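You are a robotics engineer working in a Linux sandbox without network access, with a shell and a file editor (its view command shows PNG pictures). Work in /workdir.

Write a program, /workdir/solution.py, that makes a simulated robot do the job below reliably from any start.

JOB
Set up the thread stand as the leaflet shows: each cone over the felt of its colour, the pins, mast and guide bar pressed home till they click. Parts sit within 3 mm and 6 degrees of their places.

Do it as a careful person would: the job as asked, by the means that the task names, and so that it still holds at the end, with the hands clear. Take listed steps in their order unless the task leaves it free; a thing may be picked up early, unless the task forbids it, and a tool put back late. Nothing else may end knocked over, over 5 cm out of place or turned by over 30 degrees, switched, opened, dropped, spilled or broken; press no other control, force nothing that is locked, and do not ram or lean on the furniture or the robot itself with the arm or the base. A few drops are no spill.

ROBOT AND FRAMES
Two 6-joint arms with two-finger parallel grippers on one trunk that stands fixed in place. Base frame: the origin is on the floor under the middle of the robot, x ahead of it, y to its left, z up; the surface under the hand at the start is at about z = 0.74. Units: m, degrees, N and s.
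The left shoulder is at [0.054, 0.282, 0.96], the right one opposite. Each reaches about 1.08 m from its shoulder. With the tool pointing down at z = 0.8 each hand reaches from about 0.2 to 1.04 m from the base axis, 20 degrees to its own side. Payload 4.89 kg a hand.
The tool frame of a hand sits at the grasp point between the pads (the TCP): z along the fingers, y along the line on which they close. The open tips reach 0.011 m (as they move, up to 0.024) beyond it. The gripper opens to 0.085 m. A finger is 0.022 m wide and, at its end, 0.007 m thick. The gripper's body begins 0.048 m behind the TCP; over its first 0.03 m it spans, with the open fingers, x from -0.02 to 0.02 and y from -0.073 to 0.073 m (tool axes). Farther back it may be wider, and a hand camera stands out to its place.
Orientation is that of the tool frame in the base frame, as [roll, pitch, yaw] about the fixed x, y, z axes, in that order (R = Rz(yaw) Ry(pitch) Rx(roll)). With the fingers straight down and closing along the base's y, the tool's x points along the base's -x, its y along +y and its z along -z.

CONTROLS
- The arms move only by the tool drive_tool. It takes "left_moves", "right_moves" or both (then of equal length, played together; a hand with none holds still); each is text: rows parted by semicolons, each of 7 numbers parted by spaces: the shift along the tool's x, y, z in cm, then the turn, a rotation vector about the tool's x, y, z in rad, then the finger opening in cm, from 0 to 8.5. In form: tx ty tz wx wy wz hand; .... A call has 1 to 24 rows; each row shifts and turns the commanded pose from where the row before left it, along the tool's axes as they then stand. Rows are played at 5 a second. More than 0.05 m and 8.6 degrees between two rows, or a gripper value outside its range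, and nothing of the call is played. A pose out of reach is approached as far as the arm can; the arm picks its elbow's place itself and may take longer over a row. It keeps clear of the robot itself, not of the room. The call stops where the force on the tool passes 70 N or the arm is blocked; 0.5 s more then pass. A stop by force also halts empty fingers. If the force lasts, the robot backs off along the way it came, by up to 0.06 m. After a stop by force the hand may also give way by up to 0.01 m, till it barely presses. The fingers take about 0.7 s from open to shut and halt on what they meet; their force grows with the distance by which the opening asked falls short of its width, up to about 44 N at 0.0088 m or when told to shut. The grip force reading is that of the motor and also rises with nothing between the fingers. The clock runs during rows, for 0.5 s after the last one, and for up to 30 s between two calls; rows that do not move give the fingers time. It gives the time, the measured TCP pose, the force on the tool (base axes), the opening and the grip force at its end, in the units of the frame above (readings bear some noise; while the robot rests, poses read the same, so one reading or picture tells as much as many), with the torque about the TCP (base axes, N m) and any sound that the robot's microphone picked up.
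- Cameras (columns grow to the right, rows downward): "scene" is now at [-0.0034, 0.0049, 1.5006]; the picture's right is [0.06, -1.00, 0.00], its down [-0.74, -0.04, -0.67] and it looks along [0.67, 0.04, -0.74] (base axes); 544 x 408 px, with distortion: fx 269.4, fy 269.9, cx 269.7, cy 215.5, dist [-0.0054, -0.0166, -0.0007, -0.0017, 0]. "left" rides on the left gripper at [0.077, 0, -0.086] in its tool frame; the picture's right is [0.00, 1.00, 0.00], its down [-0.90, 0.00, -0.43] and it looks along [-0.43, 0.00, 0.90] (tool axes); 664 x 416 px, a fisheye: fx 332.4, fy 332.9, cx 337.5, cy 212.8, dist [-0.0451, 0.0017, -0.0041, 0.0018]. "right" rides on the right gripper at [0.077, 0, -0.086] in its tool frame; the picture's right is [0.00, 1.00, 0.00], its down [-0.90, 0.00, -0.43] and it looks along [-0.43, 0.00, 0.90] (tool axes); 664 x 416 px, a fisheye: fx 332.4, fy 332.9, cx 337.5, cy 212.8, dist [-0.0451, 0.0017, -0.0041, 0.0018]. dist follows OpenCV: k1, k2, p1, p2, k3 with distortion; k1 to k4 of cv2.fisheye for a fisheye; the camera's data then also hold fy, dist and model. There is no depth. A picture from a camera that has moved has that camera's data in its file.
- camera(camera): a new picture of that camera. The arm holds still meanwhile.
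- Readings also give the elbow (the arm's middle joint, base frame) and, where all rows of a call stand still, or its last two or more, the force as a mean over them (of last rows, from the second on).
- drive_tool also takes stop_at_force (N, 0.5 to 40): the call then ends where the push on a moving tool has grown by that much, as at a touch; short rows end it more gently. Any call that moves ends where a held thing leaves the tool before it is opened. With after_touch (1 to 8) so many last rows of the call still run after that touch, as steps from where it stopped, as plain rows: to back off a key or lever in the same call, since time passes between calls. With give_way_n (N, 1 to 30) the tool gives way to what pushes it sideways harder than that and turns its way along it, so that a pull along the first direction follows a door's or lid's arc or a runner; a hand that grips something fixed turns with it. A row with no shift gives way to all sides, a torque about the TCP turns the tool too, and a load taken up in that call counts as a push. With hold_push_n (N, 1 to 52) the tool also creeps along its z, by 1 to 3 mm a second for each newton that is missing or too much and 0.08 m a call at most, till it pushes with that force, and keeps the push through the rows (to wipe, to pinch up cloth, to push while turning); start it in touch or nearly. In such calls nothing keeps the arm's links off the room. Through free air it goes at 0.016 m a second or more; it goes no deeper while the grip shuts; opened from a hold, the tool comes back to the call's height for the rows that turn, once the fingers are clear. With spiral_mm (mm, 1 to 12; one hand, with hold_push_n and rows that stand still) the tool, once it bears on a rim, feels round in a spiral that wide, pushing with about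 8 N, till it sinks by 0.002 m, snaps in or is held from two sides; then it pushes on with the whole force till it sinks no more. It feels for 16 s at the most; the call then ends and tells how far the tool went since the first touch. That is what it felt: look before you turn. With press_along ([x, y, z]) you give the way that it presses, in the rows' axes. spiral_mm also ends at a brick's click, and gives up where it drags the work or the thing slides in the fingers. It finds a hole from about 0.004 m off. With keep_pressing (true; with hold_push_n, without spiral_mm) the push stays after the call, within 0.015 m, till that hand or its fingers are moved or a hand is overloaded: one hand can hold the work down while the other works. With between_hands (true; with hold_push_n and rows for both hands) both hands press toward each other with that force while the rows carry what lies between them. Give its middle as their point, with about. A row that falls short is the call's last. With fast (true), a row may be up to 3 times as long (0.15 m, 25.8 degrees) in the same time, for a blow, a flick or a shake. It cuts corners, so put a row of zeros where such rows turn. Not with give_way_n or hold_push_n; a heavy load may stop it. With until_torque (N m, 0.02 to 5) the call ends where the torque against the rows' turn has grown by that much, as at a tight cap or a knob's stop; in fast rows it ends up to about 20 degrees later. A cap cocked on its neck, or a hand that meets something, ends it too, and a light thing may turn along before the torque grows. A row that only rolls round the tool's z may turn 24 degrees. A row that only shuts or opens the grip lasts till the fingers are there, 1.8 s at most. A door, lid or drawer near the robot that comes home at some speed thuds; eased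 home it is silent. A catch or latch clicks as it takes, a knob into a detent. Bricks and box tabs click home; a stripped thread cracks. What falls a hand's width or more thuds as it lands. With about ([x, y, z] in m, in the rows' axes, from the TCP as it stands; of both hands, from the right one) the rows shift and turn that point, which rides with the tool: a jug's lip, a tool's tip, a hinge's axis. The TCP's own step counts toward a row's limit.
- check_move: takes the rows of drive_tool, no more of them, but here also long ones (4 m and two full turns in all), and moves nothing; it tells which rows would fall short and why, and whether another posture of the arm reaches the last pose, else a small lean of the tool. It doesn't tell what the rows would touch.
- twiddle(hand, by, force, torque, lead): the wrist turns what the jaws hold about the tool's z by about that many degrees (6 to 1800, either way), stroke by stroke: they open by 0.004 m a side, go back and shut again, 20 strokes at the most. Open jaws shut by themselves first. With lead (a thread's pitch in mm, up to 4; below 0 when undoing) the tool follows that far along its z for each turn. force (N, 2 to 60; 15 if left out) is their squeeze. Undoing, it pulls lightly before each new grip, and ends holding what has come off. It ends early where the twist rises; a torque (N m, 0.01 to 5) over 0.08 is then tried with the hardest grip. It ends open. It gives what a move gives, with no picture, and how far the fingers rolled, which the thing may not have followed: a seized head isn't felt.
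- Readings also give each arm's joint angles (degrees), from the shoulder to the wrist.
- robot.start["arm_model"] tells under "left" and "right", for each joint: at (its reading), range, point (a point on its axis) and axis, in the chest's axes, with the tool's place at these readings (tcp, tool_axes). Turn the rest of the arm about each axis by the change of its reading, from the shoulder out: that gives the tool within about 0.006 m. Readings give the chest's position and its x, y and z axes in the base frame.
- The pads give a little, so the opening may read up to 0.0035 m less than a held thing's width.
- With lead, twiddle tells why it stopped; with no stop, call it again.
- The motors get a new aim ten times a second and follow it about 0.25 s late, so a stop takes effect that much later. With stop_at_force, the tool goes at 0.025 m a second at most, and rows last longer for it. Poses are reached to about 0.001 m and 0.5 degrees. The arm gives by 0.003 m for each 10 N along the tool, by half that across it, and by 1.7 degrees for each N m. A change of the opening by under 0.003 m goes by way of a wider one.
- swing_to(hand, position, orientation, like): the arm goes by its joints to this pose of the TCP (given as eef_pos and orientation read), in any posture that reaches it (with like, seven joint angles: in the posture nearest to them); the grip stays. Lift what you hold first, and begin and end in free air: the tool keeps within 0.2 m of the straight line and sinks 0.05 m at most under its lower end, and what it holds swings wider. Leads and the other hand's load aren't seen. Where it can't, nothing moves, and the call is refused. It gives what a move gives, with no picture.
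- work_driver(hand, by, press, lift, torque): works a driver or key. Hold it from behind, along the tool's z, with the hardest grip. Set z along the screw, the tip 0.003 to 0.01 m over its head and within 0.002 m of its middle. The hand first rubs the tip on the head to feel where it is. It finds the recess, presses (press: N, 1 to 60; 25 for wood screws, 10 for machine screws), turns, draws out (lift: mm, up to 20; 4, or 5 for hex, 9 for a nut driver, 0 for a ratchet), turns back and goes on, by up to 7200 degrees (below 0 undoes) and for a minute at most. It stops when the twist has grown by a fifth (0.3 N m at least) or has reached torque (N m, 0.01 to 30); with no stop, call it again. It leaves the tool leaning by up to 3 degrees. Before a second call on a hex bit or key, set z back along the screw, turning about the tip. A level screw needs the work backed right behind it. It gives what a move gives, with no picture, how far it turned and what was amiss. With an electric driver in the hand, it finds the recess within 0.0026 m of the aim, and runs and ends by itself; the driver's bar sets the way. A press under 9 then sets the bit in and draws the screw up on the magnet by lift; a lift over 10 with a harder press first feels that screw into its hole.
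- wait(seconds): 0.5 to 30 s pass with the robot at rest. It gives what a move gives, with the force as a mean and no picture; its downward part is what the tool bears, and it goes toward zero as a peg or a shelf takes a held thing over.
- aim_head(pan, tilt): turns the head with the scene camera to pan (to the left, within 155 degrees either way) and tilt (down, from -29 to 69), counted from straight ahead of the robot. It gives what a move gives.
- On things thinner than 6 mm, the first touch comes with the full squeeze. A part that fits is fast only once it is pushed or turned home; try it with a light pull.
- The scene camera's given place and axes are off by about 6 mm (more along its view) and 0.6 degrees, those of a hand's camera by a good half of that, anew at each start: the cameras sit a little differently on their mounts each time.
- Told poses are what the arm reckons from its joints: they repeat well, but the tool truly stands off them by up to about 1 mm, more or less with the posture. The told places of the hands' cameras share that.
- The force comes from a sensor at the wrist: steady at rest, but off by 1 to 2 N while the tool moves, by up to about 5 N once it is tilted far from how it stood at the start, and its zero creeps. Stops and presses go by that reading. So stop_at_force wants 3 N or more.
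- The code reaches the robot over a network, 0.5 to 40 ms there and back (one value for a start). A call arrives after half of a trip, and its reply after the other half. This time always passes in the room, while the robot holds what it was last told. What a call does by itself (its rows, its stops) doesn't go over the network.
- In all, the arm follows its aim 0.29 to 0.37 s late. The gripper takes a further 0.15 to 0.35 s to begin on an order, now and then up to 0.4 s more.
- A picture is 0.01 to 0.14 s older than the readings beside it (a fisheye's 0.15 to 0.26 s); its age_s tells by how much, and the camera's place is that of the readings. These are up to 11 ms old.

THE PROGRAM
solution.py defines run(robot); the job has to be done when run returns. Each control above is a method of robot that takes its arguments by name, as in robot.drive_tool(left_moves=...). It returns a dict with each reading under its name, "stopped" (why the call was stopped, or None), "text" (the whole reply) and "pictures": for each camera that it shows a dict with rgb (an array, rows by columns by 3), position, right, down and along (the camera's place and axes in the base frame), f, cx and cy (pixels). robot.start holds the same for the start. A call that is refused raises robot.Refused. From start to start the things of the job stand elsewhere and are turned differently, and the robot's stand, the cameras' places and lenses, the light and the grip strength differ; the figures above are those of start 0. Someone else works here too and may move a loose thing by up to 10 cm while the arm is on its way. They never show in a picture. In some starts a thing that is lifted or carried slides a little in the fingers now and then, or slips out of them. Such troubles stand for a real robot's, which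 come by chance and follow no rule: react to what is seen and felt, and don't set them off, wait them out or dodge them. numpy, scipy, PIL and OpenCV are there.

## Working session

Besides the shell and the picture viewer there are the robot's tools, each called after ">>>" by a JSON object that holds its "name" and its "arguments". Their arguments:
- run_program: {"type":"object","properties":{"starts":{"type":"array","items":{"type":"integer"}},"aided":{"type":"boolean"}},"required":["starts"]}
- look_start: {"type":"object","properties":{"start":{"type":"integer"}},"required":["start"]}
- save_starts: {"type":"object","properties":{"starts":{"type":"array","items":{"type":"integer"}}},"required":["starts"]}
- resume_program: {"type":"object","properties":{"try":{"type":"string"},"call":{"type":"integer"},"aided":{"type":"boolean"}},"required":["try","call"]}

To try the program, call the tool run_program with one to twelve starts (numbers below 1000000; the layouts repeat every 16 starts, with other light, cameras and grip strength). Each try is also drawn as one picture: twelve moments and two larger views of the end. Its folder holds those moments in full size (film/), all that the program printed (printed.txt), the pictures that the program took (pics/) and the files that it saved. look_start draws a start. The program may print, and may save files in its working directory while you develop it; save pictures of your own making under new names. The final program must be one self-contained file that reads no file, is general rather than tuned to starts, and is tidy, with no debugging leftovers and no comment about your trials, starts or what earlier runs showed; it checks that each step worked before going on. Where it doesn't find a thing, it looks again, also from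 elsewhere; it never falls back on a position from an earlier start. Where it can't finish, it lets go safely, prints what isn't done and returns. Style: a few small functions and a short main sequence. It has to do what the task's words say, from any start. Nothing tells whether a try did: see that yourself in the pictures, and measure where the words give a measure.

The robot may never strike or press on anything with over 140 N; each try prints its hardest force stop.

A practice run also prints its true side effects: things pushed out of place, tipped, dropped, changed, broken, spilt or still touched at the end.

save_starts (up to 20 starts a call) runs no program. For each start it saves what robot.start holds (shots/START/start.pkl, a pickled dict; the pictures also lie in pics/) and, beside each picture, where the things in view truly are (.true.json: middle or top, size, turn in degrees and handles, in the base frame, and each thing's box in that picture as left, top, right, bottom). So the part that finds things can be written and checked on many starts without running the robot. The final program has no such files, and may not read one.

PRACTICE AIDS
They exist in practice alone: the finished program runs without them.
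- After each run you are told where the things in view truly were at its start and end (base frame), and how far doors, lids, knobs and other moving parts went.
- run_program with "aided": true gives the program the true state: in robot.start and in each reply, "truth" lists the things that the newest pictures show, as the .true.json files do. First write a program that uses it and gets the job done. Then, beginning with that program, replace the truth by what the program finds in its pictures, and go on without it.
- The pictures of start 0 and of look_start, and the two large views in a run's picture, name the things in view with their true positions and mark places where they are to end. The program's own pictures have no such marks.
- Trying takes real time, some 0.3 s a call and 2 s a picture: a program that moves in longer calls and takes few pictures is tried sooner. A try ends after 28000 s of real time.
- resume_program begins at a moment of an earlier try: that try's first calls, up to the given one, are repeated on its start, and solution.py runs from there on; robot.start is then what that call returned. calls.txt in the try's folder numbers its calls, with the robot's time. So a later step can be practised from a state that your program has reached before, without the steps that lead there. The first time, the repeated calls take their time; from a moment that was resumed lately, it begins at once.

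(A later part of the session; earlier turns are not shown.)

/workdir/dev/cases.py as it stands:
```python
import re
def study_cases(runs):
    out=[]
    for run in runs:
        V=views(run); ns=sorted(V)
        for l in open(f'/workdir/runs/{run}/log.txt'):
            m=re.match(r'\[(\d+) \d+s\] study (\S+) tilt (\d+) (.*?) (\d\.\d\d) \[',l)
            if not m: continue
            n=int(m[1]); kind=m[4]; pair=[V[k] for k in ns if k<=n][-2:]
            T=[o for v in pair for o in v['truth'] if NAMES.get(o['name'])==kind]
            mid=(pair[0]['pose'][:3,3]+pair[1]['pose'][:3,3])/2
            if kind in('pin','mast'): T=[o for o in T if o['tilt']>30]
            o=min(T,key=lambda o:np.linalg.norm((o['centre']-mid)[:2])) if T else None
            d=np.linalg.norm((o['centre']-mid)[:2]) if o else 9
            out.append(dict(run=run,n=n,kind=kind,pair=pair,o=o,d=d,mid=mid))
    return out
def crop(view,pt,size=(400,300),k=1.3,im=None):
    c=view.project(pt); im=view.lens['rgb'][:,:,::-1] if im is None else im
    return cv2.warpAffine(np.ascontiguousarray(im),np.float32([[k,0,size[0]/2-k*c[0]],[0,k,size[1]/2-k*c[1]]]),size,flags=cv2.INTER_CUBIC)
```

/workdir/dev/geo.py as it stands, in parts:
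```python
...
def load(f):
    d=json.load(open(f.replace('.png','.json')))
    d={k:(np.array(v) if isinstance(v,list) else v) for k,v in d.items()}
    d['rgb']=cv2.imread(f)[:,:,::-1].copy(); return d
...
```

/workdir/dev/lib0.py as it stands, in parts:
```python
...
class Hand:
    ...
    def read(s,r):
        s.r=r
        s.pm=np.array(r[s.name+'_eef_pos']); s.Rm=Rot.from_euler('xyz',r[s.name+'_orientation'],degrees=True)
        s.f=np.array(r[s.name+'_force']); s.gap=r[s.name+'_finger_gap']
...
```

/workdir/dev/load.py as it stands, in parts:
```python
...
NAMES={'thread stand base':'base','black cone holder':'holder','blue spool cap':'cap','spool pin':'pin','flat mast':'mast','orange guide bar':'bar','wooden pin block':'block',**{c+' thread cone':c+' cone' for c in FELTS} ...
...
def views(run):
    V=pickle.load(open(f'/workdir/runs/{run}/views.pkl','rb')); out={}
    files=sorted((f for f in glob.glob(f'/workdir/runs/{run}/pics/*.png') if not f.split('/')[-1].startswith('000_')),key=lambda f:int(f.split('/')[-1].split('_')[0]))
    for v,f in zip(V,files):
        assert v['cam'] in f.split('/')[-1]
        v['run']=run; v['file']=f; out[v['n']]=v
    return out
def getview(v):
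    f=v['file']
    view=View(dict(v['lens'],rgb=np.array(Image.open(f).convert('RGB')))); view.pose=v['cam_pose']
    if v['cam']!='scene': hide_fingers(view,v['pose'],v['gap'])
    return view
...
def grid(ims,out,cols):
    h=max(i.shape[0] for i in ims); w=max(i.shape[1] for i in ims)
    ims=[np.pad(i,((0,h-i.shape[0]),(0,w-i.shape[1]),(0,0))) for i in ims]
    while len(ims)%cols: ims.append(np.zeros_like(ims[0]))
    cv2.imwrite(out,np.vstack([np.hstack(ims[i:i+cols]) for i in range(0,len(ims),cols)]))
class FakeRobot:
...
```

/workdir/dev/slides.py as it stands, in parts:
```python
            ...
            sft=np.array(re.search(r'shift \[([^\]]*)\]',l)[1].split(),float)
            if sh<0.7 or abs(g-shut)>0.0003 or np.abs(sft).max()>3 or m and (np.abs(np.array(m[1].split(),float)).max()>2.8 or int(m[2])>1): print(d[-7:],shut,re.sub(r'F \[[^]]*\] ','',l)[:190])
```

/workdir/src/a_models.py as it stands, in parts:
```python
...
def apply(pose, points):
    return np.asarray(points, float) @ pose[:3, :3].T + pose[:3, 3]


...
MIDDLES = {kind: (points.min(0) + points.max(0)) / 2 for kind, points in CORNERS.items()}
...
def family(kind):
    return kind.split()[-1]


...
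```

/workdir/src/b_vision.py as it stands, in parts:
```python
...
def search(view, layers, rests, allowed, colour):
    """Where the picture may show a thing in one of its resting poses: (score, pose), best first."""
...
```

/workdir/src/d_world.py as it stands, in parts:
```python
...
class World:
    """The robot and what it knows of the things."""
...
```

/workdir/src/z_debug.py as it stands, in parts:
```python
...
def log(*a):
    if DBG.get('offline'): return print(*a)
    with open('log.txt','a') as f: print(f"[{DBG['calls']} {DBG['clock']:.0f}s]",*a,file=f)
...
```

>>> {"name": "run_program", "arguments": {"starts": [16,17,18,19,20,21,22,23,24,25,26,27], "aided": true}}

```text
start 16: the program ran to its end; ended at 1092 s after 474 calls; force stops 0; side effects: none; picture: runs/009_start16/film.png
truly, at the start (base frame, m): thread stand base middle [0.695, 0.058, 0.749], turned -89.0 degrees; black cone holder middle [0.826, 0.428, 0.757], turned -139.0 degrees; yellow thread cone middle [0.86, -0.289, 0.774], turned -164.0 degrees; blue spool cap middle [0.69, -0.341, 0.747], turned 16.0 degrees; black cone holder middle [0.565, 0.278, 0.757], turned -143.0 degrees; green thread cone middle [0.454, -0.112, 0.774], turned 33.0 degrees; blue spool cap middle [0.794, -0.134, 0.747], turned 12.0 degrees; black cone holder middle [0.599, 0.426, 0.757], turned -102.0 degrees; red thread cone middle [0.538, 0.09, 0.774], turned 180.0 degrees; blue spool cap middle [0.789, -0.317, 0.747], turned -66.0 degrees; spool pin middle [0.666, 0.308, 0.804], turned -104.0 degrees; spool pin middle [0.719, 0.294, 0.804], turned -104.0 degrees; spool pin middle [0.772, 0.281, 0.804], turned -104.0 degrees; flat mast middle [0.835, 0.264, 0.832],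 turned -104.0 degrees; orange guide bar middle [0.833, 0.015, 0.748], turned -119.0 degrees; wooden pin block middle [0.753, 0.286, 0.752], turned -104.0 degrees
truly, at the end (base frame, m): thread stand base middle [0.695, 0.058, 0.749], turned -89.0 degrees; black cone holder middle [0.826, 0.428, 0.757], turned -139.0 degrees; yellow thread cone middle [0.679, 0.145, 0.798], turned 102.0 degrees; blue spool cap middle [0.68, 0.145, 0.839], turned 20.0 degrees; black cone holder middle [0.681, 0.057, 0.778], turned -147.0 degrees; green thread cone middle [0.681, 0.057, 0.798], turned 57.0 degrees; blue spool cap middle [0.794, -0.134, 0.747], turned 12.0 degrees; black cone holder middle [0.679, 0.146, 0.778], turned -110.0 degrees; red thread cone middle [0.538, 0.09, 0.774], turned 180.0 degrees; blue spool cap middle [0.681, 0.057, 0.839], turned -66.0 degrees; spool pin middle [0.68, 0.146, 0.799], turned -103.0 degrees; spool pin middle [0.441, 0.181, 0.748], turned -88.0 degrees; flat mast middle [0.733, 0.059, 0.827], turned -89.0 degrees; orange guide bar middle [0.768, 0.01, 0.748], turned -92.0 degrees
pin FAILED
yellow cone ok
green cone ok
cap ok
bar FAILED

start 17: the program ran to its end; ended at 974 s after 488 calls; force stops 0; side effects: none; picture: runs/009_start17/film.png
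truly, at the start (base frame, m): thread stand base middle [0.648, 0.089, 0.749], turned 24.0 degrees; black cone holder middle [0.551, 0.247, 0.757], turned 124.0 degrees; yellow thread cone middle [0.946, -0.047, 0.774], turned 36.0 degrees; blue spool cap middle [1.044, -0.192, 0.747], turned -74.0 degrees; black cone holder middle [0.672, 0.457, 0.757], turned -12.0 degrees; green thread cone middle [0.688, -0.274, 0.774], turned 101.0 degrees; blue spool cap middle [0.866, 0.015, 0.747], turned 45.0 degrees; black cone holder middle [0.844, 0.432, 0.757], turned -120.0 degrees; red thread cone middle [0.643, -0.129, 0.774], turned 33.0 degrees; blue spool cap middle [0.865, -0.179, 0.747], turned 152.0 degrees; spool pin middle [0.735, 0.314, 0.804], turned -82.0 degrees; spool pin middle [0.79, 0.321, 0.804], turned -82.0 degrees; spool pin middle [0.844, 0.329, 0.804], turned -82.0 degrees; flat mast middle [0.909, 0.338, 0.832], turned -82.0 degrees; orange guide bar middle [0.929, 0.116, 0.748], turned -147.0 degrees; wooden pin block middle [0.825, 0.326, 0.752], turned -82.0 degrees
truly, at the end (base frame, m): thread stand base middle [0.648, 0.089, 0.749], turned 24.0 degrees; black cone holder middle [0.654, 0.076, 0.778], turned 52.0 degrees; yellow thread cone middle [0.574, 0.042, 0.798], turned 77.0 degrees; blue spool cap middle [0.734, 0.113, 0.839], turned 25.0 degrees; black cone holder middle [0.574, 0.041, 0.778], turned -83.0 degrees; green thread cone middle [0.654, 0.076, 0.798], turned 169.0 degrees; blue spool cap middle [0.574, 0.041, 0.839], turned 24.0 degrees; red thread cone middle [0.734, 0.113, 0.798], turned 43.0 degrees; blue spool cap middle [0.654, 0.077, 0.839], turned -108.0 degrees; spool pin middle [0.654, 0.077, 0.799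], turned -157.0 degrees; flat mast middle [0.517, 0.261, 0.746], turned -90.0 degrees; orange guide bar middle [0.929, 0.116, 0.748], turned -147.0 degrees
holder ok
yellow cone ok
green cone ok
mast FAILED

start 18: the program ran to its end; ended at 1929 s after 698 calls; force stops 0; side effects: none; picture: runs/009_start18/film.png
truly, at the start (base frame, m): thread stand base middle [0.59, 0.031, 0.749], turned -3.0 degrees; black cone holder middle [0.737, 0.312, 0.757], turned 69.0 degrees; yellow thread cone middle [0.884, -0.138, 0.774], turned -88.0 degrees; blue spool cap middle [0.798, -0.097, 0.747], turned 36.0 degrees; black cone holder middle [0.52, 0.321, 0.757], turned 82.0 degrees; green thread cone middle [0.602, -0.136, 0.774], turned -177.0 degrees; blue spool cap middle [0.779, -0.317, 0.747], turned 100.0 degrees; black cone holder middle [0.841, 0.43, 0.757], turned 151.0 degrees; red thread cone middle [0.801, 0.066, 0.774], turned -128.0 degrees; blue spool cap middle [0.663, -0.142, 0.747], turned -176.0 degrees; spool pin middle [0.56, 0.168, 0.804], turned -86.0 degrees; spool pin middle [0.615, 0.172, 0.804], turned -86.0 degrees; spool pin middle [0.67, 0.175, 0.804], turned -86.0 degrees; flat mast middle [0.734, 0.179, 0.832], turned -86.0 degrees; orange guide bar middle [0.948, 0.169, 0.748], turned -105.0 degrees; wooden pin block middle [0.65, 0.174, 0.752], turned -86.0 degrees
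truly, at the end (base frame, m): thread stand base middle [0.589, 0.031, 0.749], turned -3.0 degrees; black cone holder middle [0.589, 0.017, 0.778], turned -28.0 degrees; yellow thread cone middle [0.501, 0.02, 0.798], turned -45.0 degrees; blue spool cap middle [0.501, 0.021, 0.839], turned 110.0 degrees; black cone holder middle [0.501, 0.021, 0.778], turned -27.0 degrees; green thread cone middle [0.588, 0.016, 0.798], turned -149.0 degrees; blue spool cap middle [0.589, 0.017, 0.839], turned -171.0 degrees; black cone holder middle [0.841, 0.43, 0.757], turned 151.0 degrees; red thread cone middle [0.801, 0.066, 0.774], turned -128.0 degrees; blue spool cap middle [0.663, -0.142, 0.747], turned -176.0 degrees; spool pin middle [0.501, 0.021, 0.798], turned -167.0 degrees; spool pin middle [0.589, 0.017, 0.798], turned -26.0 degrees; spool pin middle [0.656, -0.009, 0.764], turned 158.0 degrees; flat mast middle [0.493, 0.34, 0.75], turned 2.0 degrees; orange guide bar middle [0.948, 0.169, 0.748], turned -105.0 degrees
pin ok
pin FAILED
holder ok
mast FAILED

start 19: the program ran to its end; ended at 1519 s after 607 calls; force stops 0; side effects: none; picture: runs/009_start19/film.png
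truly, at the start (base frame, m): thread stand base middle [0.732, 0.013, 0.749], turned -86.0 degrees; black cone holder middle [0.764, 0.45, 0.757], turned -150.0 degrees; yellow thread cone middle [0.757, -0.189, 0.774], turned 177.0 degrees; blue spool cap middle [0.86, -0.305, 0.747], turned -172.0 degrees; black cone holder middle [0.457, 0.263, 0.757], turned 31.0 degrees; green thread cone middle [0.474, -0.107, 0.774], turned 22.0 degrees; blue spool cap middle [0.657, -0.274, 0.747], turned -95.0 degrees; black cone holder middle [0.556, 0.205, 0.757], turned -107.0 degrees; red thread cone middle [0.613, 0.115, 0.774], turned 81.0 degrees; blue spool cap middle [0.898, 0.024, 0.747], turned 169.0 degrees; spool pin middle [0.677, 0.323, 0.804], turned -111.0 degrees; spool pin middle [0.728, 0.304, 0.804], turned -111.0 degrees; spool pin middle [0.78, 0.284, 0.804], turned -111.0 degrees; flat mast middle [0.84, 0.262, 0.832], turned -111.0 degrees; orange guide bar middle [0.611, -0.074, 0.748], turned 82.0 degrees; wooden pin block middle [0.761, 0.291, 0.752], turned -111.0 degrees
truly, at the end (base frame, m): thread stand base middle [0.732, 0.013, 0.749], turned -86.0 degrees; black cone holder middle [0.764, 0.45, 0.757], turned -150.0 degrees; yellow thread cone middle [0.711, 0.099, 0.798], turned -165.0 degrees; blue spool cap middle [0.86, -0.305, 0.747], turned -172.0 degrees; black cone holder middle [0.712, 0.1, 0.778], turned 70.0 degrees; green thread cone middle [0.718, 0.013, 0.798], turned 57.0 degrees; blue spool cap middle [0.712, 0.099, 0.839], turned -91.0 degrees; black cone holder middle [0.718, 0.012, 0.778], turned -156.0 degrees; red thread cone middle [0.613, 0.115, 0.774], turned 81.0 degrees; blue spool cap middle [0.718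, 0.012, 0.839], turned -171.0 degrees; spool pin middle [0.712, 0.1, 0.798], turned -116.0 degrees; spool pin middle [0.718, 0.012, 0.799], turned -100.0 degrees; spool pin middle [0.75, -0.091, 0.766], turned -121.0 degrees; flat mast middle [0.77, 0.016, 0.827], turned -85.0 degrees; orange guide bar middle [0.77, 0.016, 0.904], turned 94.0 degrees
pin FAILED
holder ok
green cone ok
mast ok

start 20: the program ran to its end; ended at 1358 s after 529 calls; force stops 0; side effects: none; picture: runs/009_start20/film.png
truly, at the start (base frame, m): thread stand base middle [0.665, -0.085, 0.749], turned 162.0 degrees; black cone holder middle [0.73, 0.073, 0.757], turned -66.0 degrees; yellow thread cone middle [0.813, 0.143, 0.774], turned 164.0 degrees; blue spool cap middle [0.93, -0.224, 0.747], turned 152.0 degrees; black cone holder middle [0.781, 0.353, 0.757], turned -166.0 degrees; green thread cone middle [0.883, -0.102, 0.774], turned -59.0 degrees; blue spool cap middle [0.845, -0.317, 0.747], turned 73.0 degrees; black cone holder middle [0.969, 0.175, 0.757], turned 175.0 degrees; red thread cone middle [0.716, -0.338, 0.774], turned -99.0 degrees; blue spool cap middle [0.693, -0.224, 0.747], turned 135.0 degrees; spool pin middle [0.687, 0.254, 0.804], turned -101.0 degrees; spool pin middle [0.741, 0.244, 0.804], turned -101.0 degrees; spool pin middle [0.795, 0.233, 0.804], turned -101.0 degrees; flat mast middle [0.859, 0.221, 0.832], turned -101.0 degrees; orange guide bar middle [0.885, 0.066, 0.748], turned -87.0 degrees; wooden pin block middle [0.775, 0.237, 0.752], turned -101.0 degrees
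truly, at the end (base frame, m): thread stand base middle [0.664, -0.085, 0.749], turned 162.0 degrees; black cone holder middle [0.753, -0.099, 0.778], turned -37.0 degrees; yellow thread cone middle [0.753, -0.098, 0.798], turned 53.0 degrees; blue spool cap middle [0.93, -0.224, 0.747], turned 152.0 degrees; black cone holder middle [0.585, -0.045, 0.778], turned 96.0 degrees; green thread cone middle [0.883, -0.102, 0.774], turned -59.0 degrees; blue spool cap middle [0.585, -0.045, 0.839], turned 140.0 degrees; black cone holder middle [0.969, 0.175, 0.757], turned 175.0 degrees; red thread cone middle [0.585, -0.045, 0.798], turned -27.0 degrees; blue spool cap middle [0.752, -0.099, 0.839], turned -152.0 degrees; spool pin middle [0.687, -0.026, 0.76], turned 174.0 degrees; spool pin middle [0.585, -0.045, 0.798], turned 161.0 degrees; flat mast middle [0.653, -0.121, 0.827], turned 163.0 degrees; orange guide bar middle [0.653, -0.121, 0.904], turned -17.0 degrees
pin ok
pin FAILED
yellow cone ok

start 21: the program ran to its end; ended at 674 s after 370 calls; force stops 0; side effects: none; picture: runs/009_start21/film.png
truly, at the start (base frame, m): thread stand base middle [0.46, 0.03, 0.749], turned 84.0 degrees; black cone holder middle [0.448, 0.221, 0.757], turned 96.0 degrees; yellow thread cone middle [0.636, -0.047, 0.774], turned 76.0 degrees; blue spool cap middle [0.664, 0.108, 0.747], turned -122.0 degrees; black cone holder middle [0.743, 0.119, 0.757], turned -98.0 degrees; green thread cone middle [0.769, -0.239, 0.774], turned -22.0 degrees; blue spool cap middle [0.833, -0.068, 0.747], turned 1.0 degrees; black cone holder middle [0.563, 0.348, 0.757], turned -22.0 degrees; red thread cone middle [0.452, -0.234, 0.774], turned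 113.0 degrees; blue spool cap middle [0.81, -0.164, 0.747], turned 177.0 degrees; spool pin middle [0.584, 0.215, 0.804], turned -95.0 degrees; spool pin middle [0.638, 0.21, 0.804], turned -95.0 degrees; spool pin middle [0.693, 0.206, 0.804], turned -95.0 degrees; flat mast middle [0.758, 0.2, 0.832], turned -95.0 degrees; orange guide bar middle [0.717, 0.321, 0.748], turned 158.0 degrees; wooden pin block middle [0.673, 0.207, 0.752], turned -95.0 degrees
truly, at the end (base frame, m): thread stand base middle [0.46, 0.031, 0.749], turned 84.0 degrees; black cone holder middle [0.474, 0.029, 0.778], turned 22.0 degrees; yellow thread cone middle [0.465, -0.059, 0.798], turned 70.0 degrees; blue spool cap middle [0.483, 0.116, 0.839], turned -117.0 degrees; green thread cone middle [0.474, 0.029, 0.798], turned 17.0 degrees; blue spool cap middle [0.474, 0.029, 0.839], turned -22.0 degrees; black cone holder middle [0.464, -0.058, 0.778], turned -33.0 degrees; red thread cone middle [0.483, 0.116, 0.798], turned 156.0 degrees; blue spool cap middle [0.464, -0.058, 0.839], turned 158.0 degrees; spool pin middle [0.464, -0.058, 0.798], turned -96.0 degrees; spool pin middle [0.474, 0.029, 0.798], turned -97.0 degrees; spool pin middle [0.483, 0.117, 0.798], turned -96.0 degrees; flat mast middle [0.422, 0.035, 0.827], turned -96.0 degrees; orange guide bar middle [0.422, 0.035, 0.904], turned 84.0 degrees
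holder ok
red cone ok
cap ok
bar ok

start 22: the program ran to its end; ended at 966 s after 517 calls; force stops 0; side effects: none; picture: runs/009_start22/film.png
truly, at the start (base frame, m): thread stand base middle [0.68, 0.128, 0.749], turned -87.0 degrees; black cone holder middle [0.526, 0.143, 0.757], turned -36.0 degrees; yellow thread cone middle [0.949, -0.167, 0.774], turned 126.0 degrees; blue spool cap middle [0.875, -0.043, 0.747], turned -176.0 degrees; black cone holder middle [0.419, 0.266, 0.757], turned 62.0 degrees; green thread cone middle [0.792, -0.122, 0.774], turned -105.0 degrees; blue spool cap middle [0.639, -0.068, 0.747], turned -29.0 degrees; black cone holder middle [0.567, 0.34, 0.757], turned 84.0 degrees; red thread cone middle [0.478, -0.001, 0.774], turned 62.0 degrees; blue spool cap middle [0.671, -0.165, 0.747], turned -104.0 degrees; spool pin middle [0.655, 0.321, 0.804], turned -80.0 degrees; spool pin middle [0.709, 0.33, 0.804], turned -80.0 degrees; spool pin middle [0.763, 0.339, 0.804], turned -80.0 degrees; flat mast middle [0.827, 0.35, 0.832], turned -80.0 degrees; orange guide bar middle [0.813, 0.073, 0.748], turned 80.0 degrees; wooden pin block middle [0.743, 0.336, 0.752], turned -80.0 degrees
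truly, at the end (base frame, m): thread stand base middle [0.68, 0.128, 0.749], turned -87.0 degrees; black cone holder middle [0.67, 0.039, 0.778], turned -22.0 degrees; yellow thread cone middle [0.66, 0.214, 0.798], turned 143.0 degrees; blue spool cap middle [0.671, 0.04, 0.839], turned 171.0 degrees; black cone holder middle [0.66, 0.215, 0.778], turned 68.0 degrees; green thread cone middle [0.664, 0.127, 0.798], turned -107.0 degrees; blue spool cap middle [0.66, 0.215, 0.839], turned 4.0 degrees; black cone holder middle [0.665, 0.127, 0.778], turned 76.0 degrees; red thread cone middle [0.67, 0.039, 0.798], turned 50.0 degrees; blue spool cap middle [0.664, 0.126, 0.839], turned -67.0 degrees; spool pin middle [0.661, 0.215, 0.798], turned -88.0 degrees; spool pin middle [0.665, 0.127, 0.799], turned -89.0 degrees; spool pin middle [0.671, 0.039, 0.799], turned -86.0 degrees; flat mast middle [0.437, 0.089, 0.746], turned -62.0 degrees; orange guide bar middle [0.818, 0.072, 0.748], turned 79.0 degrees
yellow cone ok
green cone ok
mast FAILED

start 23: the program ran to its end; ended at 1230 s after 509 calls; force stops 0; side effects: none; picture: runs/009_start23/film.png
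truly, at the start (base frame, m): thread stand base middle [0.565, 0.025, 0.749], turned 151.0 degrees; black cone holder middle [0.854, 0.368, 0.757], turned -113.0 degrees; yellow thread cone middle [0.684, -0.31, 0.774], turned 47.0 degrees; blue spool cap middle [0.722, -0.217, 0.747], turned 0.0 degrees; black cone holder middle [0.747, 0.3, 0.757], turned -170.0 degrees; green thread cone middle [0.787, -0.113, 0.774], turned 91.0 degrees; blue spool cap middle [0.911, -0.143, 0.747], turned -108.0 degrees; black cone holder middle [1.044, 0.221, 0.757], turned 154.0 degrees; red thread cone middle [0.602, -0.189, 0.774], turned 149.0 degrees; blue spool cap middle [0.884, -0.063, 0.747], turned 140.0 degrees; spool pin middle [0.643, 0.21, 0.804], turned -88.0 degrees; spool pin middle [0.698, 0.212, 0.804], turned -88.0 degrees; spool pin middle [0.753, 0.214, 0.804], turned -88.0 degrees; flat mast middle [0.818, 0.216, 0.832], turned -88.0 degrees; orange guide bar middle [0.797, 0.057, 0.748], turned 86.0 degrees; wooden pin block middle [0.733, 0.213, 0.752], turned -88.0 degrees
truly, at the end (base frame, m): thread stand base middle [0.565, 0.025, 0.749], turned 151.0 degrees; black cone holder middle [0.572, 0.037, 0.778], turned -52.0 degrees; yellow thread cone middle [0.648, -0.005, 0.798], turned 79.0 degrees; blue spool cap middle [0.572, 0.037, 0.839], turned 61.0 degrees; black cone holder middle [0.649, -0.005, 0.778], turned -145.0 degrees; green thread cone middle [0.572, 0.037, 0.798], turned 93.0 degrees; blue spool cap middle [0.65, -0.005, 0.839], turned -61.0 degrees; black cone holder middle [0.494, 0.08, 0.778], turned 129.0 degrees; red thread cone middle [0.494, 0.08, 0.798], turned 151.0 degrees; blue spool cap middle [0.495, 0.079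, 0.839], turned -174.0 degrees; spool pin middle [0.649, -0.005, 0.799], turned -44.0 degrees; spool pin middle [0.572, 0.037, 0.799], turned -13.0 degrees; spool pin middle [0.495, 0.08, 0.798], turned -41.0 degrees; flat mast middle [0.75, 0.043, 0.754], turned -142.0 degrees; orange guide bar middle [0.797, 0.057, 0.748], turned 86.0 degrees
pin ok
holder ok
cap ok
mast FAILED

start 24: the program ran to its end; ended at 1182 s after 498 calls; force stops 0; side effects: none; picture: runs/009_start24/film.png
truly, at the start (base frame, m): thread stand base middle [0.747, 0.078, 0.749], turned -89.0 degrees; black cone holder middle [0.517, 0.284, 0.757], turned -2.0 degrees; yellow thread cone middle [0.712, -0.124, 0.774], turned -99.0 degrees; blue spool cap middle [0.806, -0.217, 0.747], turned -65.0 degrees; black cone holder middle [0.815, 0.427, 0.757], turned 178.0 degrees; green thread cone middle [0.904, 0.198, 0.774], turned 108.0 degrees; blue spool cap middle [0.534, -0.003, 0.747], turned 93.0 degrees; black cone holder middle [0.589, 0.27, 0.757], turned -114.0 degrees; red thread cone middle [0.547, 0.105, 0.774], turned -26.0 degrees; blue spool cap middle [0.647, -0.009, 0.747], turned -90.0 degrees; spool pin middle [0.73, 0.351, 0.804], turned -106.0 degrees; spool pin middle [0.783, 0.336, 0.804], turned -106.0 degrees; spool pin middle [0.836, 0.32, 0.804], turned -106.0 degrees; flat mast middle [0.898, 0.302, 0.832], turned -106.0 degrees; orange guide bar middle [0.892, 0.044, 0.748], turned 91.0 degrees; wooden pin block middle [0.816, 0.326, 0.752], turned -106.0 degrees
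truly, at the end (base frame, m): thread stand base middle [0.747, 0.078, 0.749], turned -89.0 degrees; black cone holder middle [0.734, -0.01, 0.778], turned -3.0 degrees; yellow thread cone middle [0.712, -0.124, 0.774], turned -99.0 degrees; blue spool cap middle [0.806, -0.217, 0.747], turned -65.0 degrees; black cone holder middle [0.815, 0.427, 0.757], turned 178.0 degrees; green thread cone middle [0.904, 0.198, 0.774], turned 108.0 degrees; blue spool cap middle [0.735, -0.011, 0.839], turned 113.0 degrees; black cone holder middle [0.589, 0.27, 0.757], turned -114.0 degrees; red thread cone middle [0.734, -0.011, 0.798], turned -60.0 degrees; blue spool cap middle [0.647, -0.009, 0.747], turned -90.0 degrees; spool pin middle [0.743, 0.103, 0.766], turned 170.0 degrees; spool pin middle [0.57, 0.378, 0.748], turned 119.0 degrees; flat mast middle [0.785, 0.079, 0.827], turned -89.0 degrees; orange guide bar middle [0.785, 0.079, 0.904], turned -89.0 degrees
pin FAILED
pin FAILED
cap ok
bar ok

start 25: the program ran to its end; ended at 1228 s after 522 calls; force stops 0; side effects: none; picture: runs/009_start25/film.png
truly, at the start (base frame, m): thread stand base middle [0.674, -0.135, 0.749], turned 175.0 degrees; black cone holder middle [0.667, 0.101, 0.757], turned -93.0 degrees; yellow thread cone middle [0.854, -0.451, 0.774], turned -126.0 degrees; blue spool cap middle [0.587, -0.287, 0.747], turned 23.0 degrees; black cone holder middle [0.897, 0.31, 0.757], turned 138.0 degrees; green thread cone middle [0.694, -0.259, 0.774], turned 7.0 degrees; blue spool cap middle [0.964, -0.205, 0.747], turned -13.0 degrees; black cone holder middle [0.774, 0.279, 0.757], turned 158.0 degrees; red thread cone middle [0.807, -0.355, 0.774],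 turned 53.0 degrees; blue spool cap middle [0.709, -0.383, 0.747], turned 19.0 degrees; spool pin middle [0.756, 0.162, 0.804], turned -120.0 degrees; spool pin middle [0.804, 0.134, 0.804], turned -120.0 degrees; spool pin middle [0.851, 0.107, 0.804], turned -120.0 degrees; flat mast middle [0.908, 0.074, 0.832], turned -120.0 degrees; orange guide bar middle [0.878, -0.123, 0.748], turned -92.0 degrees; wooden pin block middle [0.834, 0.117, 0.752], turned -120.0 degrees
truly, at the end (base frame, m): thread stand base middle [0.673, -0.139, 0.749], turned 173.0 degrees; black cone holder middle [0.674, -0.125, 0.778], turned -169.0 degrees; yellow thread cone middle [0.854, -0.451, 0.774], turned -126.0 degrees; blue spool cap middle [0.674, -0.125, 0.839], turned 106.0 degrees; black cone holder middle [0.897, 0.31, 0.757], turned 138.0 degrees; green thread cone middle [0.674, -0.126, 0.798], turned 46.0 degrees; blue spool cap middle [0.964, -0.205, 0.747], turned -13.0 degrees; black cone holder middle [0.587, -0.115, 0.778], turned 61.0 degrees; red thread cone middle [0.586, -0.116, 0.798], turned 101.0 degrees; blue spool cap middle [0.587, -0.115, 0.839], turned 117.0 degrees; spool pin middle [0.568, 0.261, 0.748], turned 91.0 degrees; spool pin middle [0.674, -0.125, 0.798], turned 159.0 degrees; spool pin middle [0.587, -0.115, 0.798], turned 174.0 degrees; flat mast middle [0.579, -0.34, 0.746], turned -90.0 degrees; orange guide bar middle [0.878, -0.123, 0.748], turned -92.0 degrees
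pin FAILED
mast FAILED

start 26: the program ran to its end; ended at 1106 s after 468 calls; force stops 0; side effects: none; picture: runs/009_start26/film.png
truly, at the start (base frame, m): thread stand base middle [0.654, 0.058, 0.749], turned -84.0 degrees; black cone holder middle [0.446, 0.177, 0.757], turned -104.0 degrees; yellow thread cone middle [0.867, 0.19, 0.774], turned 69.0 degrees; blue spool cap middle [0.678, -0.184, 0.747], turned 100.0 degrees; black cone holder middle [0.601, 0.369, 0.757], turned -170.0 degrees; green thread cone middle [0.54, -0.199, 0.774], turned 35.0 degrees; blue spool cap middle [0.796, -0.297, 0.747], turned 36.0 degrees; black cone holder middle [0.884, 0.375, 0.757], turned -177.0 degrees; red thread cone middle [0.848, -0.121, 0.774], turned 60.0 degrees; blue spool cap middle [0.494, -0.043, 0.747], turned -43.0 degrees; spool pin middle [0.609, 0.277, 0.804], turned -90.0 degrees; spool pin middle [0.664, 0.277, 0.804], turned -90.0 degrees; spool pin middle [0.719, 0.277, 0.804], turned -90.0 degrees; flat mast middle [0.784, 0.278, 0.832], turned -90.0 degrees; orange guide bar middle [0.825, 0.049, 0.748], turned 48.0 degrees
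truly, at the end (base frame, m): thread stand base middle [0.654, 0.058, 0.749], turned -84.0 degrees; black cone holder middle [0.631, 0.144, 0.778], turned -26.0 degrees; yellow thread cone middle [0.63, 0.144, 0.798], turned 44.0 degrees; blue spool cap middle [0.641, 0.057, 0.839], turned 91.0 degrees; black cone holder middle [0.64, 0.057, 0.778], turned 160.0 degrees; green thread cone middle [0.639, 0.057, 0.798], turned 35.0 degrees; blue spool cap middle [0.65, -0.031, 0.839], turned 28.0 degrees; black cone holder middle [0.649, -0.031, 0.778], turned -169.0 degrees; red thread cone middle [0.649, -0.03, 0.798], turned 96.0 degrees; blue spool cap middle [0.631, 0.144, 0.839], turned -8.0 degrees; spool pin middle [0.631, 0.144, 0.798], turned -86.0 degrees; spool pin middle [0.64, 0.057, 0.799], turned -86.0 degrees; spool pin middle [0.649, -0.031, 0.799], turned -86.0 degrees; flat mast middle [0.692, 0.062, 0.827], turned -84.0 degrees; orange guide bar middle [0.928, -0.002, 0.749], turned 88.0 degrees
holder ok
green cone ok
cap ok
bar FAILED

start 27: the program ran to its end; ended at 1141 s after 547 calls; force stops 0; side effects: none; picture: runs/009_start27/film.png
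truly, at the start (base frame, m): thread stand base middle [0.72, -0.05, 0.749], turned -90.0 degrees; black cone holder middle [0.557, -0.038, 0.757], turned 28.0 degrees; yellow thread cone middle [0.862, -0.301, 0.774], turned 178.0 degrees; blue spool cap middle [0.831, -0.161, 0.747], turned -69.0 degrees; black cone holder middle [0.617, 0.315, 0.757], turned 101.0 degrees; green thread cone middle [0.629, -0.45, 0.774], turned -102.0 degrees; blue spool cap middle [0.557, -0.249, 0.747], turned -150.0 degrees; black cone holder middle [0.856, -0.042, 0.757], turned 174.0 degrees; red thread cone middle [0.577, -0.149, 0.774], turned -119.0 degrees; blue spool cap middle [0.924, -0.321, 0.747], turned 5.0 degrees; spool pin middle [0.679, 0.163, 0.804], turned -83.0 degrees; spool pin middle [0.734, 0.17, 0.804], turned -83.0 degrees; spool pin middle [0.789, 0.177, 0.804], turned -83.0 degrees; flat mast middle [0.853, 0.185, 0.832], turned -83.0 degrees; orange guide bar middle [0.929, -0.077, 0.748], turned 87.0 degrees; wooden pin block middle [0.769, 0.175, 0.752], turned -83.0 degrees
truly, at the end (base frame, m): thread stand base middle [0.694, -0.058, 0.749], turned -102.0 degrees; black cone holder middle [0.661, -0.141, 0.778], turned -76.0 degrees; yellow thread cone middle [0.698, 0.03, 0.798], turned 165.0 degrees; blue spool cap middle [0.662, -0.141, 0.839], turned -96.0 degrees; black cone holder middle [0.698, 0.031, 0.778], turned 96.0 degrees; green thread cone middle [0.629, -0.45, 0.774], turned -102.0 degrees; blue spool cap middle [0.699, 0.031, 0.839], turned -118.0 degrees; black cone holder middle [0.856, -0.042, 0.757], turned 174.0 degrees; red thread cone middle [0.661, -0.141, 0.798], turned -100.0 degrees; blue spool cap middle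 [0.924, -0.321, 0.747], turned 5.0 degrees; spool pin middle [0.698, 0.031, 0.799], turned -87.0 degrees; spool pin middle [0.652, -0.205, 0.758], turned 17.0 degrees; flat mast middle [0.486, 0.182, 0.746], turned -88.0 degrees; orange guide bar middle [0.929, -0.077, 0.748], turned 87.0 degrees
pin FAILED
pin ok
holder ok
mast FAILED
```

```bash
cd /workdir && cat > dev/lg.py <<'EOF'
import sys,re,glob
# lg.py run starts kinds [maxlines] : compact log of the dropped steps
run,starts,kinds=sys.argv[1:4]; mx=int(sys.argv[4]) if len(sys.argv)>4 else 25
for s in starts.split(','):
    on=False
    for l in open(f'/workdir/runs/{run}_start{s}/log.txt'):
        if '=====' in l: on=bool(re.search(kinds,l)); n=0; began=False; on and print('##',s,l.strip())
        if 'DROP' in l: began=True
        if on and began and not re.search('guess|travel|spotted|carrier|measured',l):
            n+=1
            l=re.sub(r' \d+s\]',']',l.strip()); l=re.sub(r'(snap|thud){2,}','',l); l=re.sub(r' +',' ',l); l=re.sub(r'(\.\d\d\d)\d',r'\1',l)
            l=re.sub(r' F \[[^]]*\]','',l) if not re.search('lowered|pressed',l) else l
            l=re.sub(r'\] -?[\d.]+ err','] err',l); l=re.sub(r' yaw \S+ tilt',' T',l); l=re.sub(r'prior err \[[^]]*\] ','',l)
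            if n<=mx or 'RESULT' in l: print(l[:150])
        if 'RESULT' in l: on=False
EOF
python3 dev/lg.py 009 16,18,19,20 pin 15
```

```text
## 18 [74 147s] ===== pin 1
[85] DROP pin row 1 of 12
[85] drive right [0.607 0.132 0.91 ] gap 0.0 heard None | test drop
[85] TROUBLE the pin slipped out of the fingers
[95] study tilt 91 pin 0.30 [0.63 0.087 0.759] err [-37.4 -81.6 -45.6] T 0
[107] study tilt 92 pin 0.11 [0.595 0.173 0.770] err [-22.1 0.4 -36.1] T 0
[117] study tilt 95 pin 0.18 [0.877 0.424 0.749] err [166.2 281.6 -59. ] T 0
[128] study tilt 105 pin 0.09 [ 0.349 -0.145 0.793] err [-146.7 -216.9 -18.3] T 0
[140] study tilt 100 pin 0.13 [ 0.720 -0.023 0.765] err [ 55.9 -147. -47.6] T 0
[152] study tilt 94 pin 0.29 [0.599 0.171 0.772] err [-18.7 0.2 -34.8] T 0
[162] study tilt 94 pin 0.00 [0.730 0.078 0.752 ] err [ 60.2 -149.2 -55.7] T 0
[174] study tilt 94 pin 0.00 [0.752 0.351 0.752 ] err [ 82.3 124.5 -55.7] T 0
[186] study tilt 93 pin 0.75 [1.018 0.014 0.751] err [ 350.2 -108. -54.9] T 0
[197] study tilt 94 pin 0.00 [ 0.722 -0.145 0.752 ] err [ 221.3 -219.1 -49.7] T 0
[197] TROUBLE no hand can get at the pin
[208] study tilt 94 pin 0.76 [1.017 0.042 0.753] err [350.1 -80. -54. ] T 0
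[271] RESULT pin 1 dropped True 3 603s
## 18 [271 749s] ===== pin 2
[282] DROP pin row 11 of 17
[282] drive left [0.675 0.026 0.91 ] gap 0.0 heard None | test drop
[282] TROUBLE the pin slipped out of the fingers
[291] study tilt 99 pin 0.44 [0.671 0.043 0.776] err [0.7 2.5 4.6] T 97
[303] study tilt 94 pin 0.00 [0.593 0.198 0.752 ] err [ 4.1 128.9 -50.7] T 0
[313] study tilt 94 pin 0.00 [0.730 0.077 0.752 ] err [ 74.7 33.7 -15.7] T 97
[324] study tilt 94 pin 0.00 [0.684 0.211 0.752 ] err [ 28.5 168.6 -15.7] T 97
[334] study tilt 106 pin 0.52 [ 0.719 -0.021 0.772] err [70.1 37.3 -5.9] T 97
[349] study tilt 94 pin 0.00 [0.754 0.354 0.752 ] err [ 98.6 311.2 -15.7] T 97
[359] study tilt 95 pin 0.20 [0.876 0.422 0.750] err [181.2 466. -18. ] T 97
[371] study tilt 94 pin 0.00 [0.728 0.253 0.752 ] err [ 72.4 210. -15.7] T 97
[381] study tilt 92 pin 0.82 [1.019 0.269 0.750] err [364. 226.2 -15.6] T 97
[381] TROUBLE no hand can get at the pin
[391] study tilt 92 pin 0.74 [1.018 0.274 0.750] err [363.6 230.9 -15.7] T 97
[403] study tilt 93 pin 0.27 [0.959 0.163 0.745] err [317.6 223.1 -21.2] T 97
[425] RESULT pin 2 dropped False 3 476s
## 19 [72 139s] ===== pin 2
[82] DROP pin row 14 of 16
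[82] drive left [ 0.727 -0.076 0.87 ] gap 0.0 heard None | test drop
[82] TROUBLE the pin slipped out of the fingers
[92] study tilt 94 pin 0.00 [ 0.726 -0.023 0.752 ] err [-23.3 14.9 -17.7] T 95
[104] study tilt 91 pin 0.29 [ 0.621 -0.079 0.743] err [-89.6 -40. -56.4] T 1
[114] study tilt 91 pin 0.39 [ 0.623 -0.068 0.743] err [-134. -29.6 -23.8] T 95
[125] study tilt 79 pin 0.30 [0.361 0.319 0.753] err [-354.2 168.8 -35.8] T 0
[135] study tilt 94 pin 0.00 [0.781 0.178 0.752 ] err [ 69.2 26.9 -50.7] T 0
[147] study tilt 94 pin 0.00 [0.786 0.142 0.752 ] err [ 74.3 -9.4 -50.7] T 0
[159] study tilt 110 pin 0.32 [0.889 0.297 0.787 ] err [164.5 150.5 -29.8] T 0
[169] study tilt 92 pin 0.06 [ 0.453 -0.067 0.753 ] err [-220. -105.1 -47.8] T 1
[183] study tilt 98 pin 0.12 [0.574 0.129 0.760] err [-105.7 -11.1 -45.2] T 0
[196] study tilt 89 pin 0.10 [ 0.526 -0.094 0.748] err [-243.6 -94.1 -49.3] T 1
[208] study tilt 92 pin 0.51 [0.973 0.247 0.748] err [267.1 200.4 -52.4] T 0
[208] TROUBLE no hand can get at the pin
[339] RESULT pin 2 dropped False 3 868s
## 20 [34 137s] ===== pin 0
[44] DROP pin row 9 of 18
[44] drive left [ 0.734 -0.001 0.91 ] gap 0.0 heard None | test drop
[44] TROUBLE the pin slipped out of the fingers
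[54] study tilt 73 pin 0.63 [0.708 0.009 0.748] err [ 1.3 -0.6 1.2] T 73
[67] study tilt 94 pin 0.00 [0.704 0.276 0.752 ] err [-36.9 -20.4 -55.7] T 0
[78] study tilt 92 pin 0.51 [ 1.035 -0.094 0.748] err [ 323.4 -106.5 -14.8] T 73
[89] study tilt 109 pin 0.07 [0.430 0.035 0.799] err [-281.3 26.2 20. ] T 73
[100] study tilt 94 pin 0.00 [0.779 0.260 0.752 ] err [-15.3 -24.9 -55.7] T 0
[112] study tilt 91 pin 0.54 [1.057 0.143 0.748] err [267.3 -37.2 -56.9] T 0
[122] study tilt 94 pin 0.00 [0.615 0.042 0.752 ] err [-92.9 30.2 -13.7] T 73
[122] plan pin: right cost 6.1 lean 33 roll -85
[126] shut pin gap 0.008
[131] in hand 0.00 pin gap 0.008 shift [0. 0. 0.] rot [ 0. 0. -0.] err(tool) [-0.1 -0.3 -1.8] tilt 1 vs 0.2
[131] again 1.00 pin gap 0.008 shift [-1.3 -0.1 3.9] rot [0. 0.7 0. ] err(tool) [-1.9 -0.4 1.8] tilt 1 vs 0.6
[133] lowered pin gap 0.008 F [-1.8 0. -2.6] off [-0.4 -0.4 2.7]
[138] RESULT pin 0 dropped True 2 298s
## 20 [138 435s] ===== pin 1
[149] DROP pin row 9 of 18
[149] drive left [0.69 0.018 0.911] gap 0.0 heard None | test drop
[149] TROUBLE the pin slipped out of the fingers
[158] study tilt 74 pin 0.43 [0.697 0.024 0.751] err [3. 0.7 5.3] T 76
[170] study tilt 92 pin 0.77 [1.050 0.084 0.749] err [295.2 131.5 -50.6] T 0
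[181] study tilt 107 pin 0.05 [ 0.674 -0.328 0.774] err [ -28.1 -227.3 -38.6] T 0
[193] study tilt 94 pin 0.00 [0.403 0.091 0.752 ] err [-283.1 65.5 -11.7] T 76
[203] study tilt 90 pin 0.35 [0.401 0.11 0.784] err [-285.8 188.5 23.8] T 76
[203] TROUBLE no hand can get at the pin
[213] study tilt 93 pin 0.77 [ 1.043 -0.001 0.751] err [ 254.1 -182.1 -56.1] T 0
[225] study tilt 92 pin 0.25 [0.904 0.033 0.743] err [ 105.1 -146.8 -62. ] T 0
[238] study tilt 94 pin 0.00 [0.404 0.091 0.752 ] err [-282.9 64.7 -11.7] T 76
[248] study tilt 94 pin 0.00 [0.539 0.006 0.752 ] err [-147.2 -20.2 -11.7] T 76
[248] TROUBLE no hand can get at the pin
[260] study tilt 90 pin 0.75 [ 1.044 -0.000 0.749] err [ 253.6 -181.6 -54.8] T 0
[305] RESULT pin 1 dropped False 4 509s
```

```bash
cd /workdir && cat >> dev/cases.py <<'EOF'
def restore(w,state):
    for t,(place,carrier,home) in zip([w.leaflet,w.base,w.block]+w.parts,state):
        t.place,t.carrier,t.home=place,(getattr(w,carrier) if carrier else None),home
def studies(runs,kinds):
    out=[]
    for run in runs:
        try: S=pickle.load(open(f'/workdir/runs/{run}/studies.pkl','rb'))
        except FileNotFoundError: continue
        V=views(run); ns=sorted(V)
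        for s in S:
            if family(s['kind']) not in kinds: continue
            s=dict(s,run=run,views=[V[k] for k in ns if k<=s['n']][-3:]); w=World(FakeRobot(0)); restore(w,s['state'])
            known=[apply(p.pose,MIDDLES[p.kind]) for p in w.parts if p.known and p.kind==s['kind']]
            T=[o for v in s['views'] for o in v['truth'] if NAMES.get(o['name'])==s['kind'] and all(np.linalg.norm(k-o['centre'])>0.012 for k in known)]
            o=min(T,key=lambda o:np.linalg.norm((o['centre']-s['point'])[:2])) if T else None
            s.update(o=o,d=np.linalg.norm((o['centre']-s['point'])[:2]) if o else 9,world=w); out.append(s)
    return out
def first_sights(S,dmax=0.09):
    seen=[]; out=[]
    for s in S:
        if s['o'] and s['d']<dmax and not any(r==s['run'] and np.linalg.norm(np.subtract(c,s['o']['centre']))<0.004 for r,c in seen):
            seen.append((s['run'],s['o']['centre'])); out.append(s)
    return out
RUN9=[f'009_start{s}' for s in range(16,28)]
EOF
cat > dev/t2.py <<'EOF'
exec(open('/workdir/dev/load.py').read()); exec(open('/workdir/dev/cases.py').read())
S=first_sights(studies(RUN9,('pin',))); ims=[]
for s in S:
    print(s['run'],s['n'],s['o']['centre'],s['o']['tilt'],round(s['d'],3))
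    for v in s['views']: ims.append(crop(getview(v),s['o']['centre'],(250,200),1.0))
grid(ims,'/workdir/o.png',6)
EOF
python3 dev/t2.py
```

```text
009_start18 95 [0.615, 0.172, 0.804] 0 0.04
009_start18 291 [0.656, -0.009, 0.764] 97 0.04
009_start19 92 [0.75, -0.091, 0.766] 95 0.028
009_start20 54 [0.708, -0.04, 0.762] 73 0.048
009_start20 158 [0.687, -0.026, 0.76] 76 0.044
009_start24 53 [0.742, 0.105, 0.766] 95 0.062
009_start25 54 [0.751, -0.061, 0.758] 80 0.038
009_start25 119 [0.457, -0.26, 0.747] 95 0.003
009_start27 99 [0.757, -0.075, 0.764] 96 0.054
009_start27 264 [0.693, -0.197, 0.758] 107 0.06
009_start27 276 [0.709, -0.34, 0.748] 94 0.003
```

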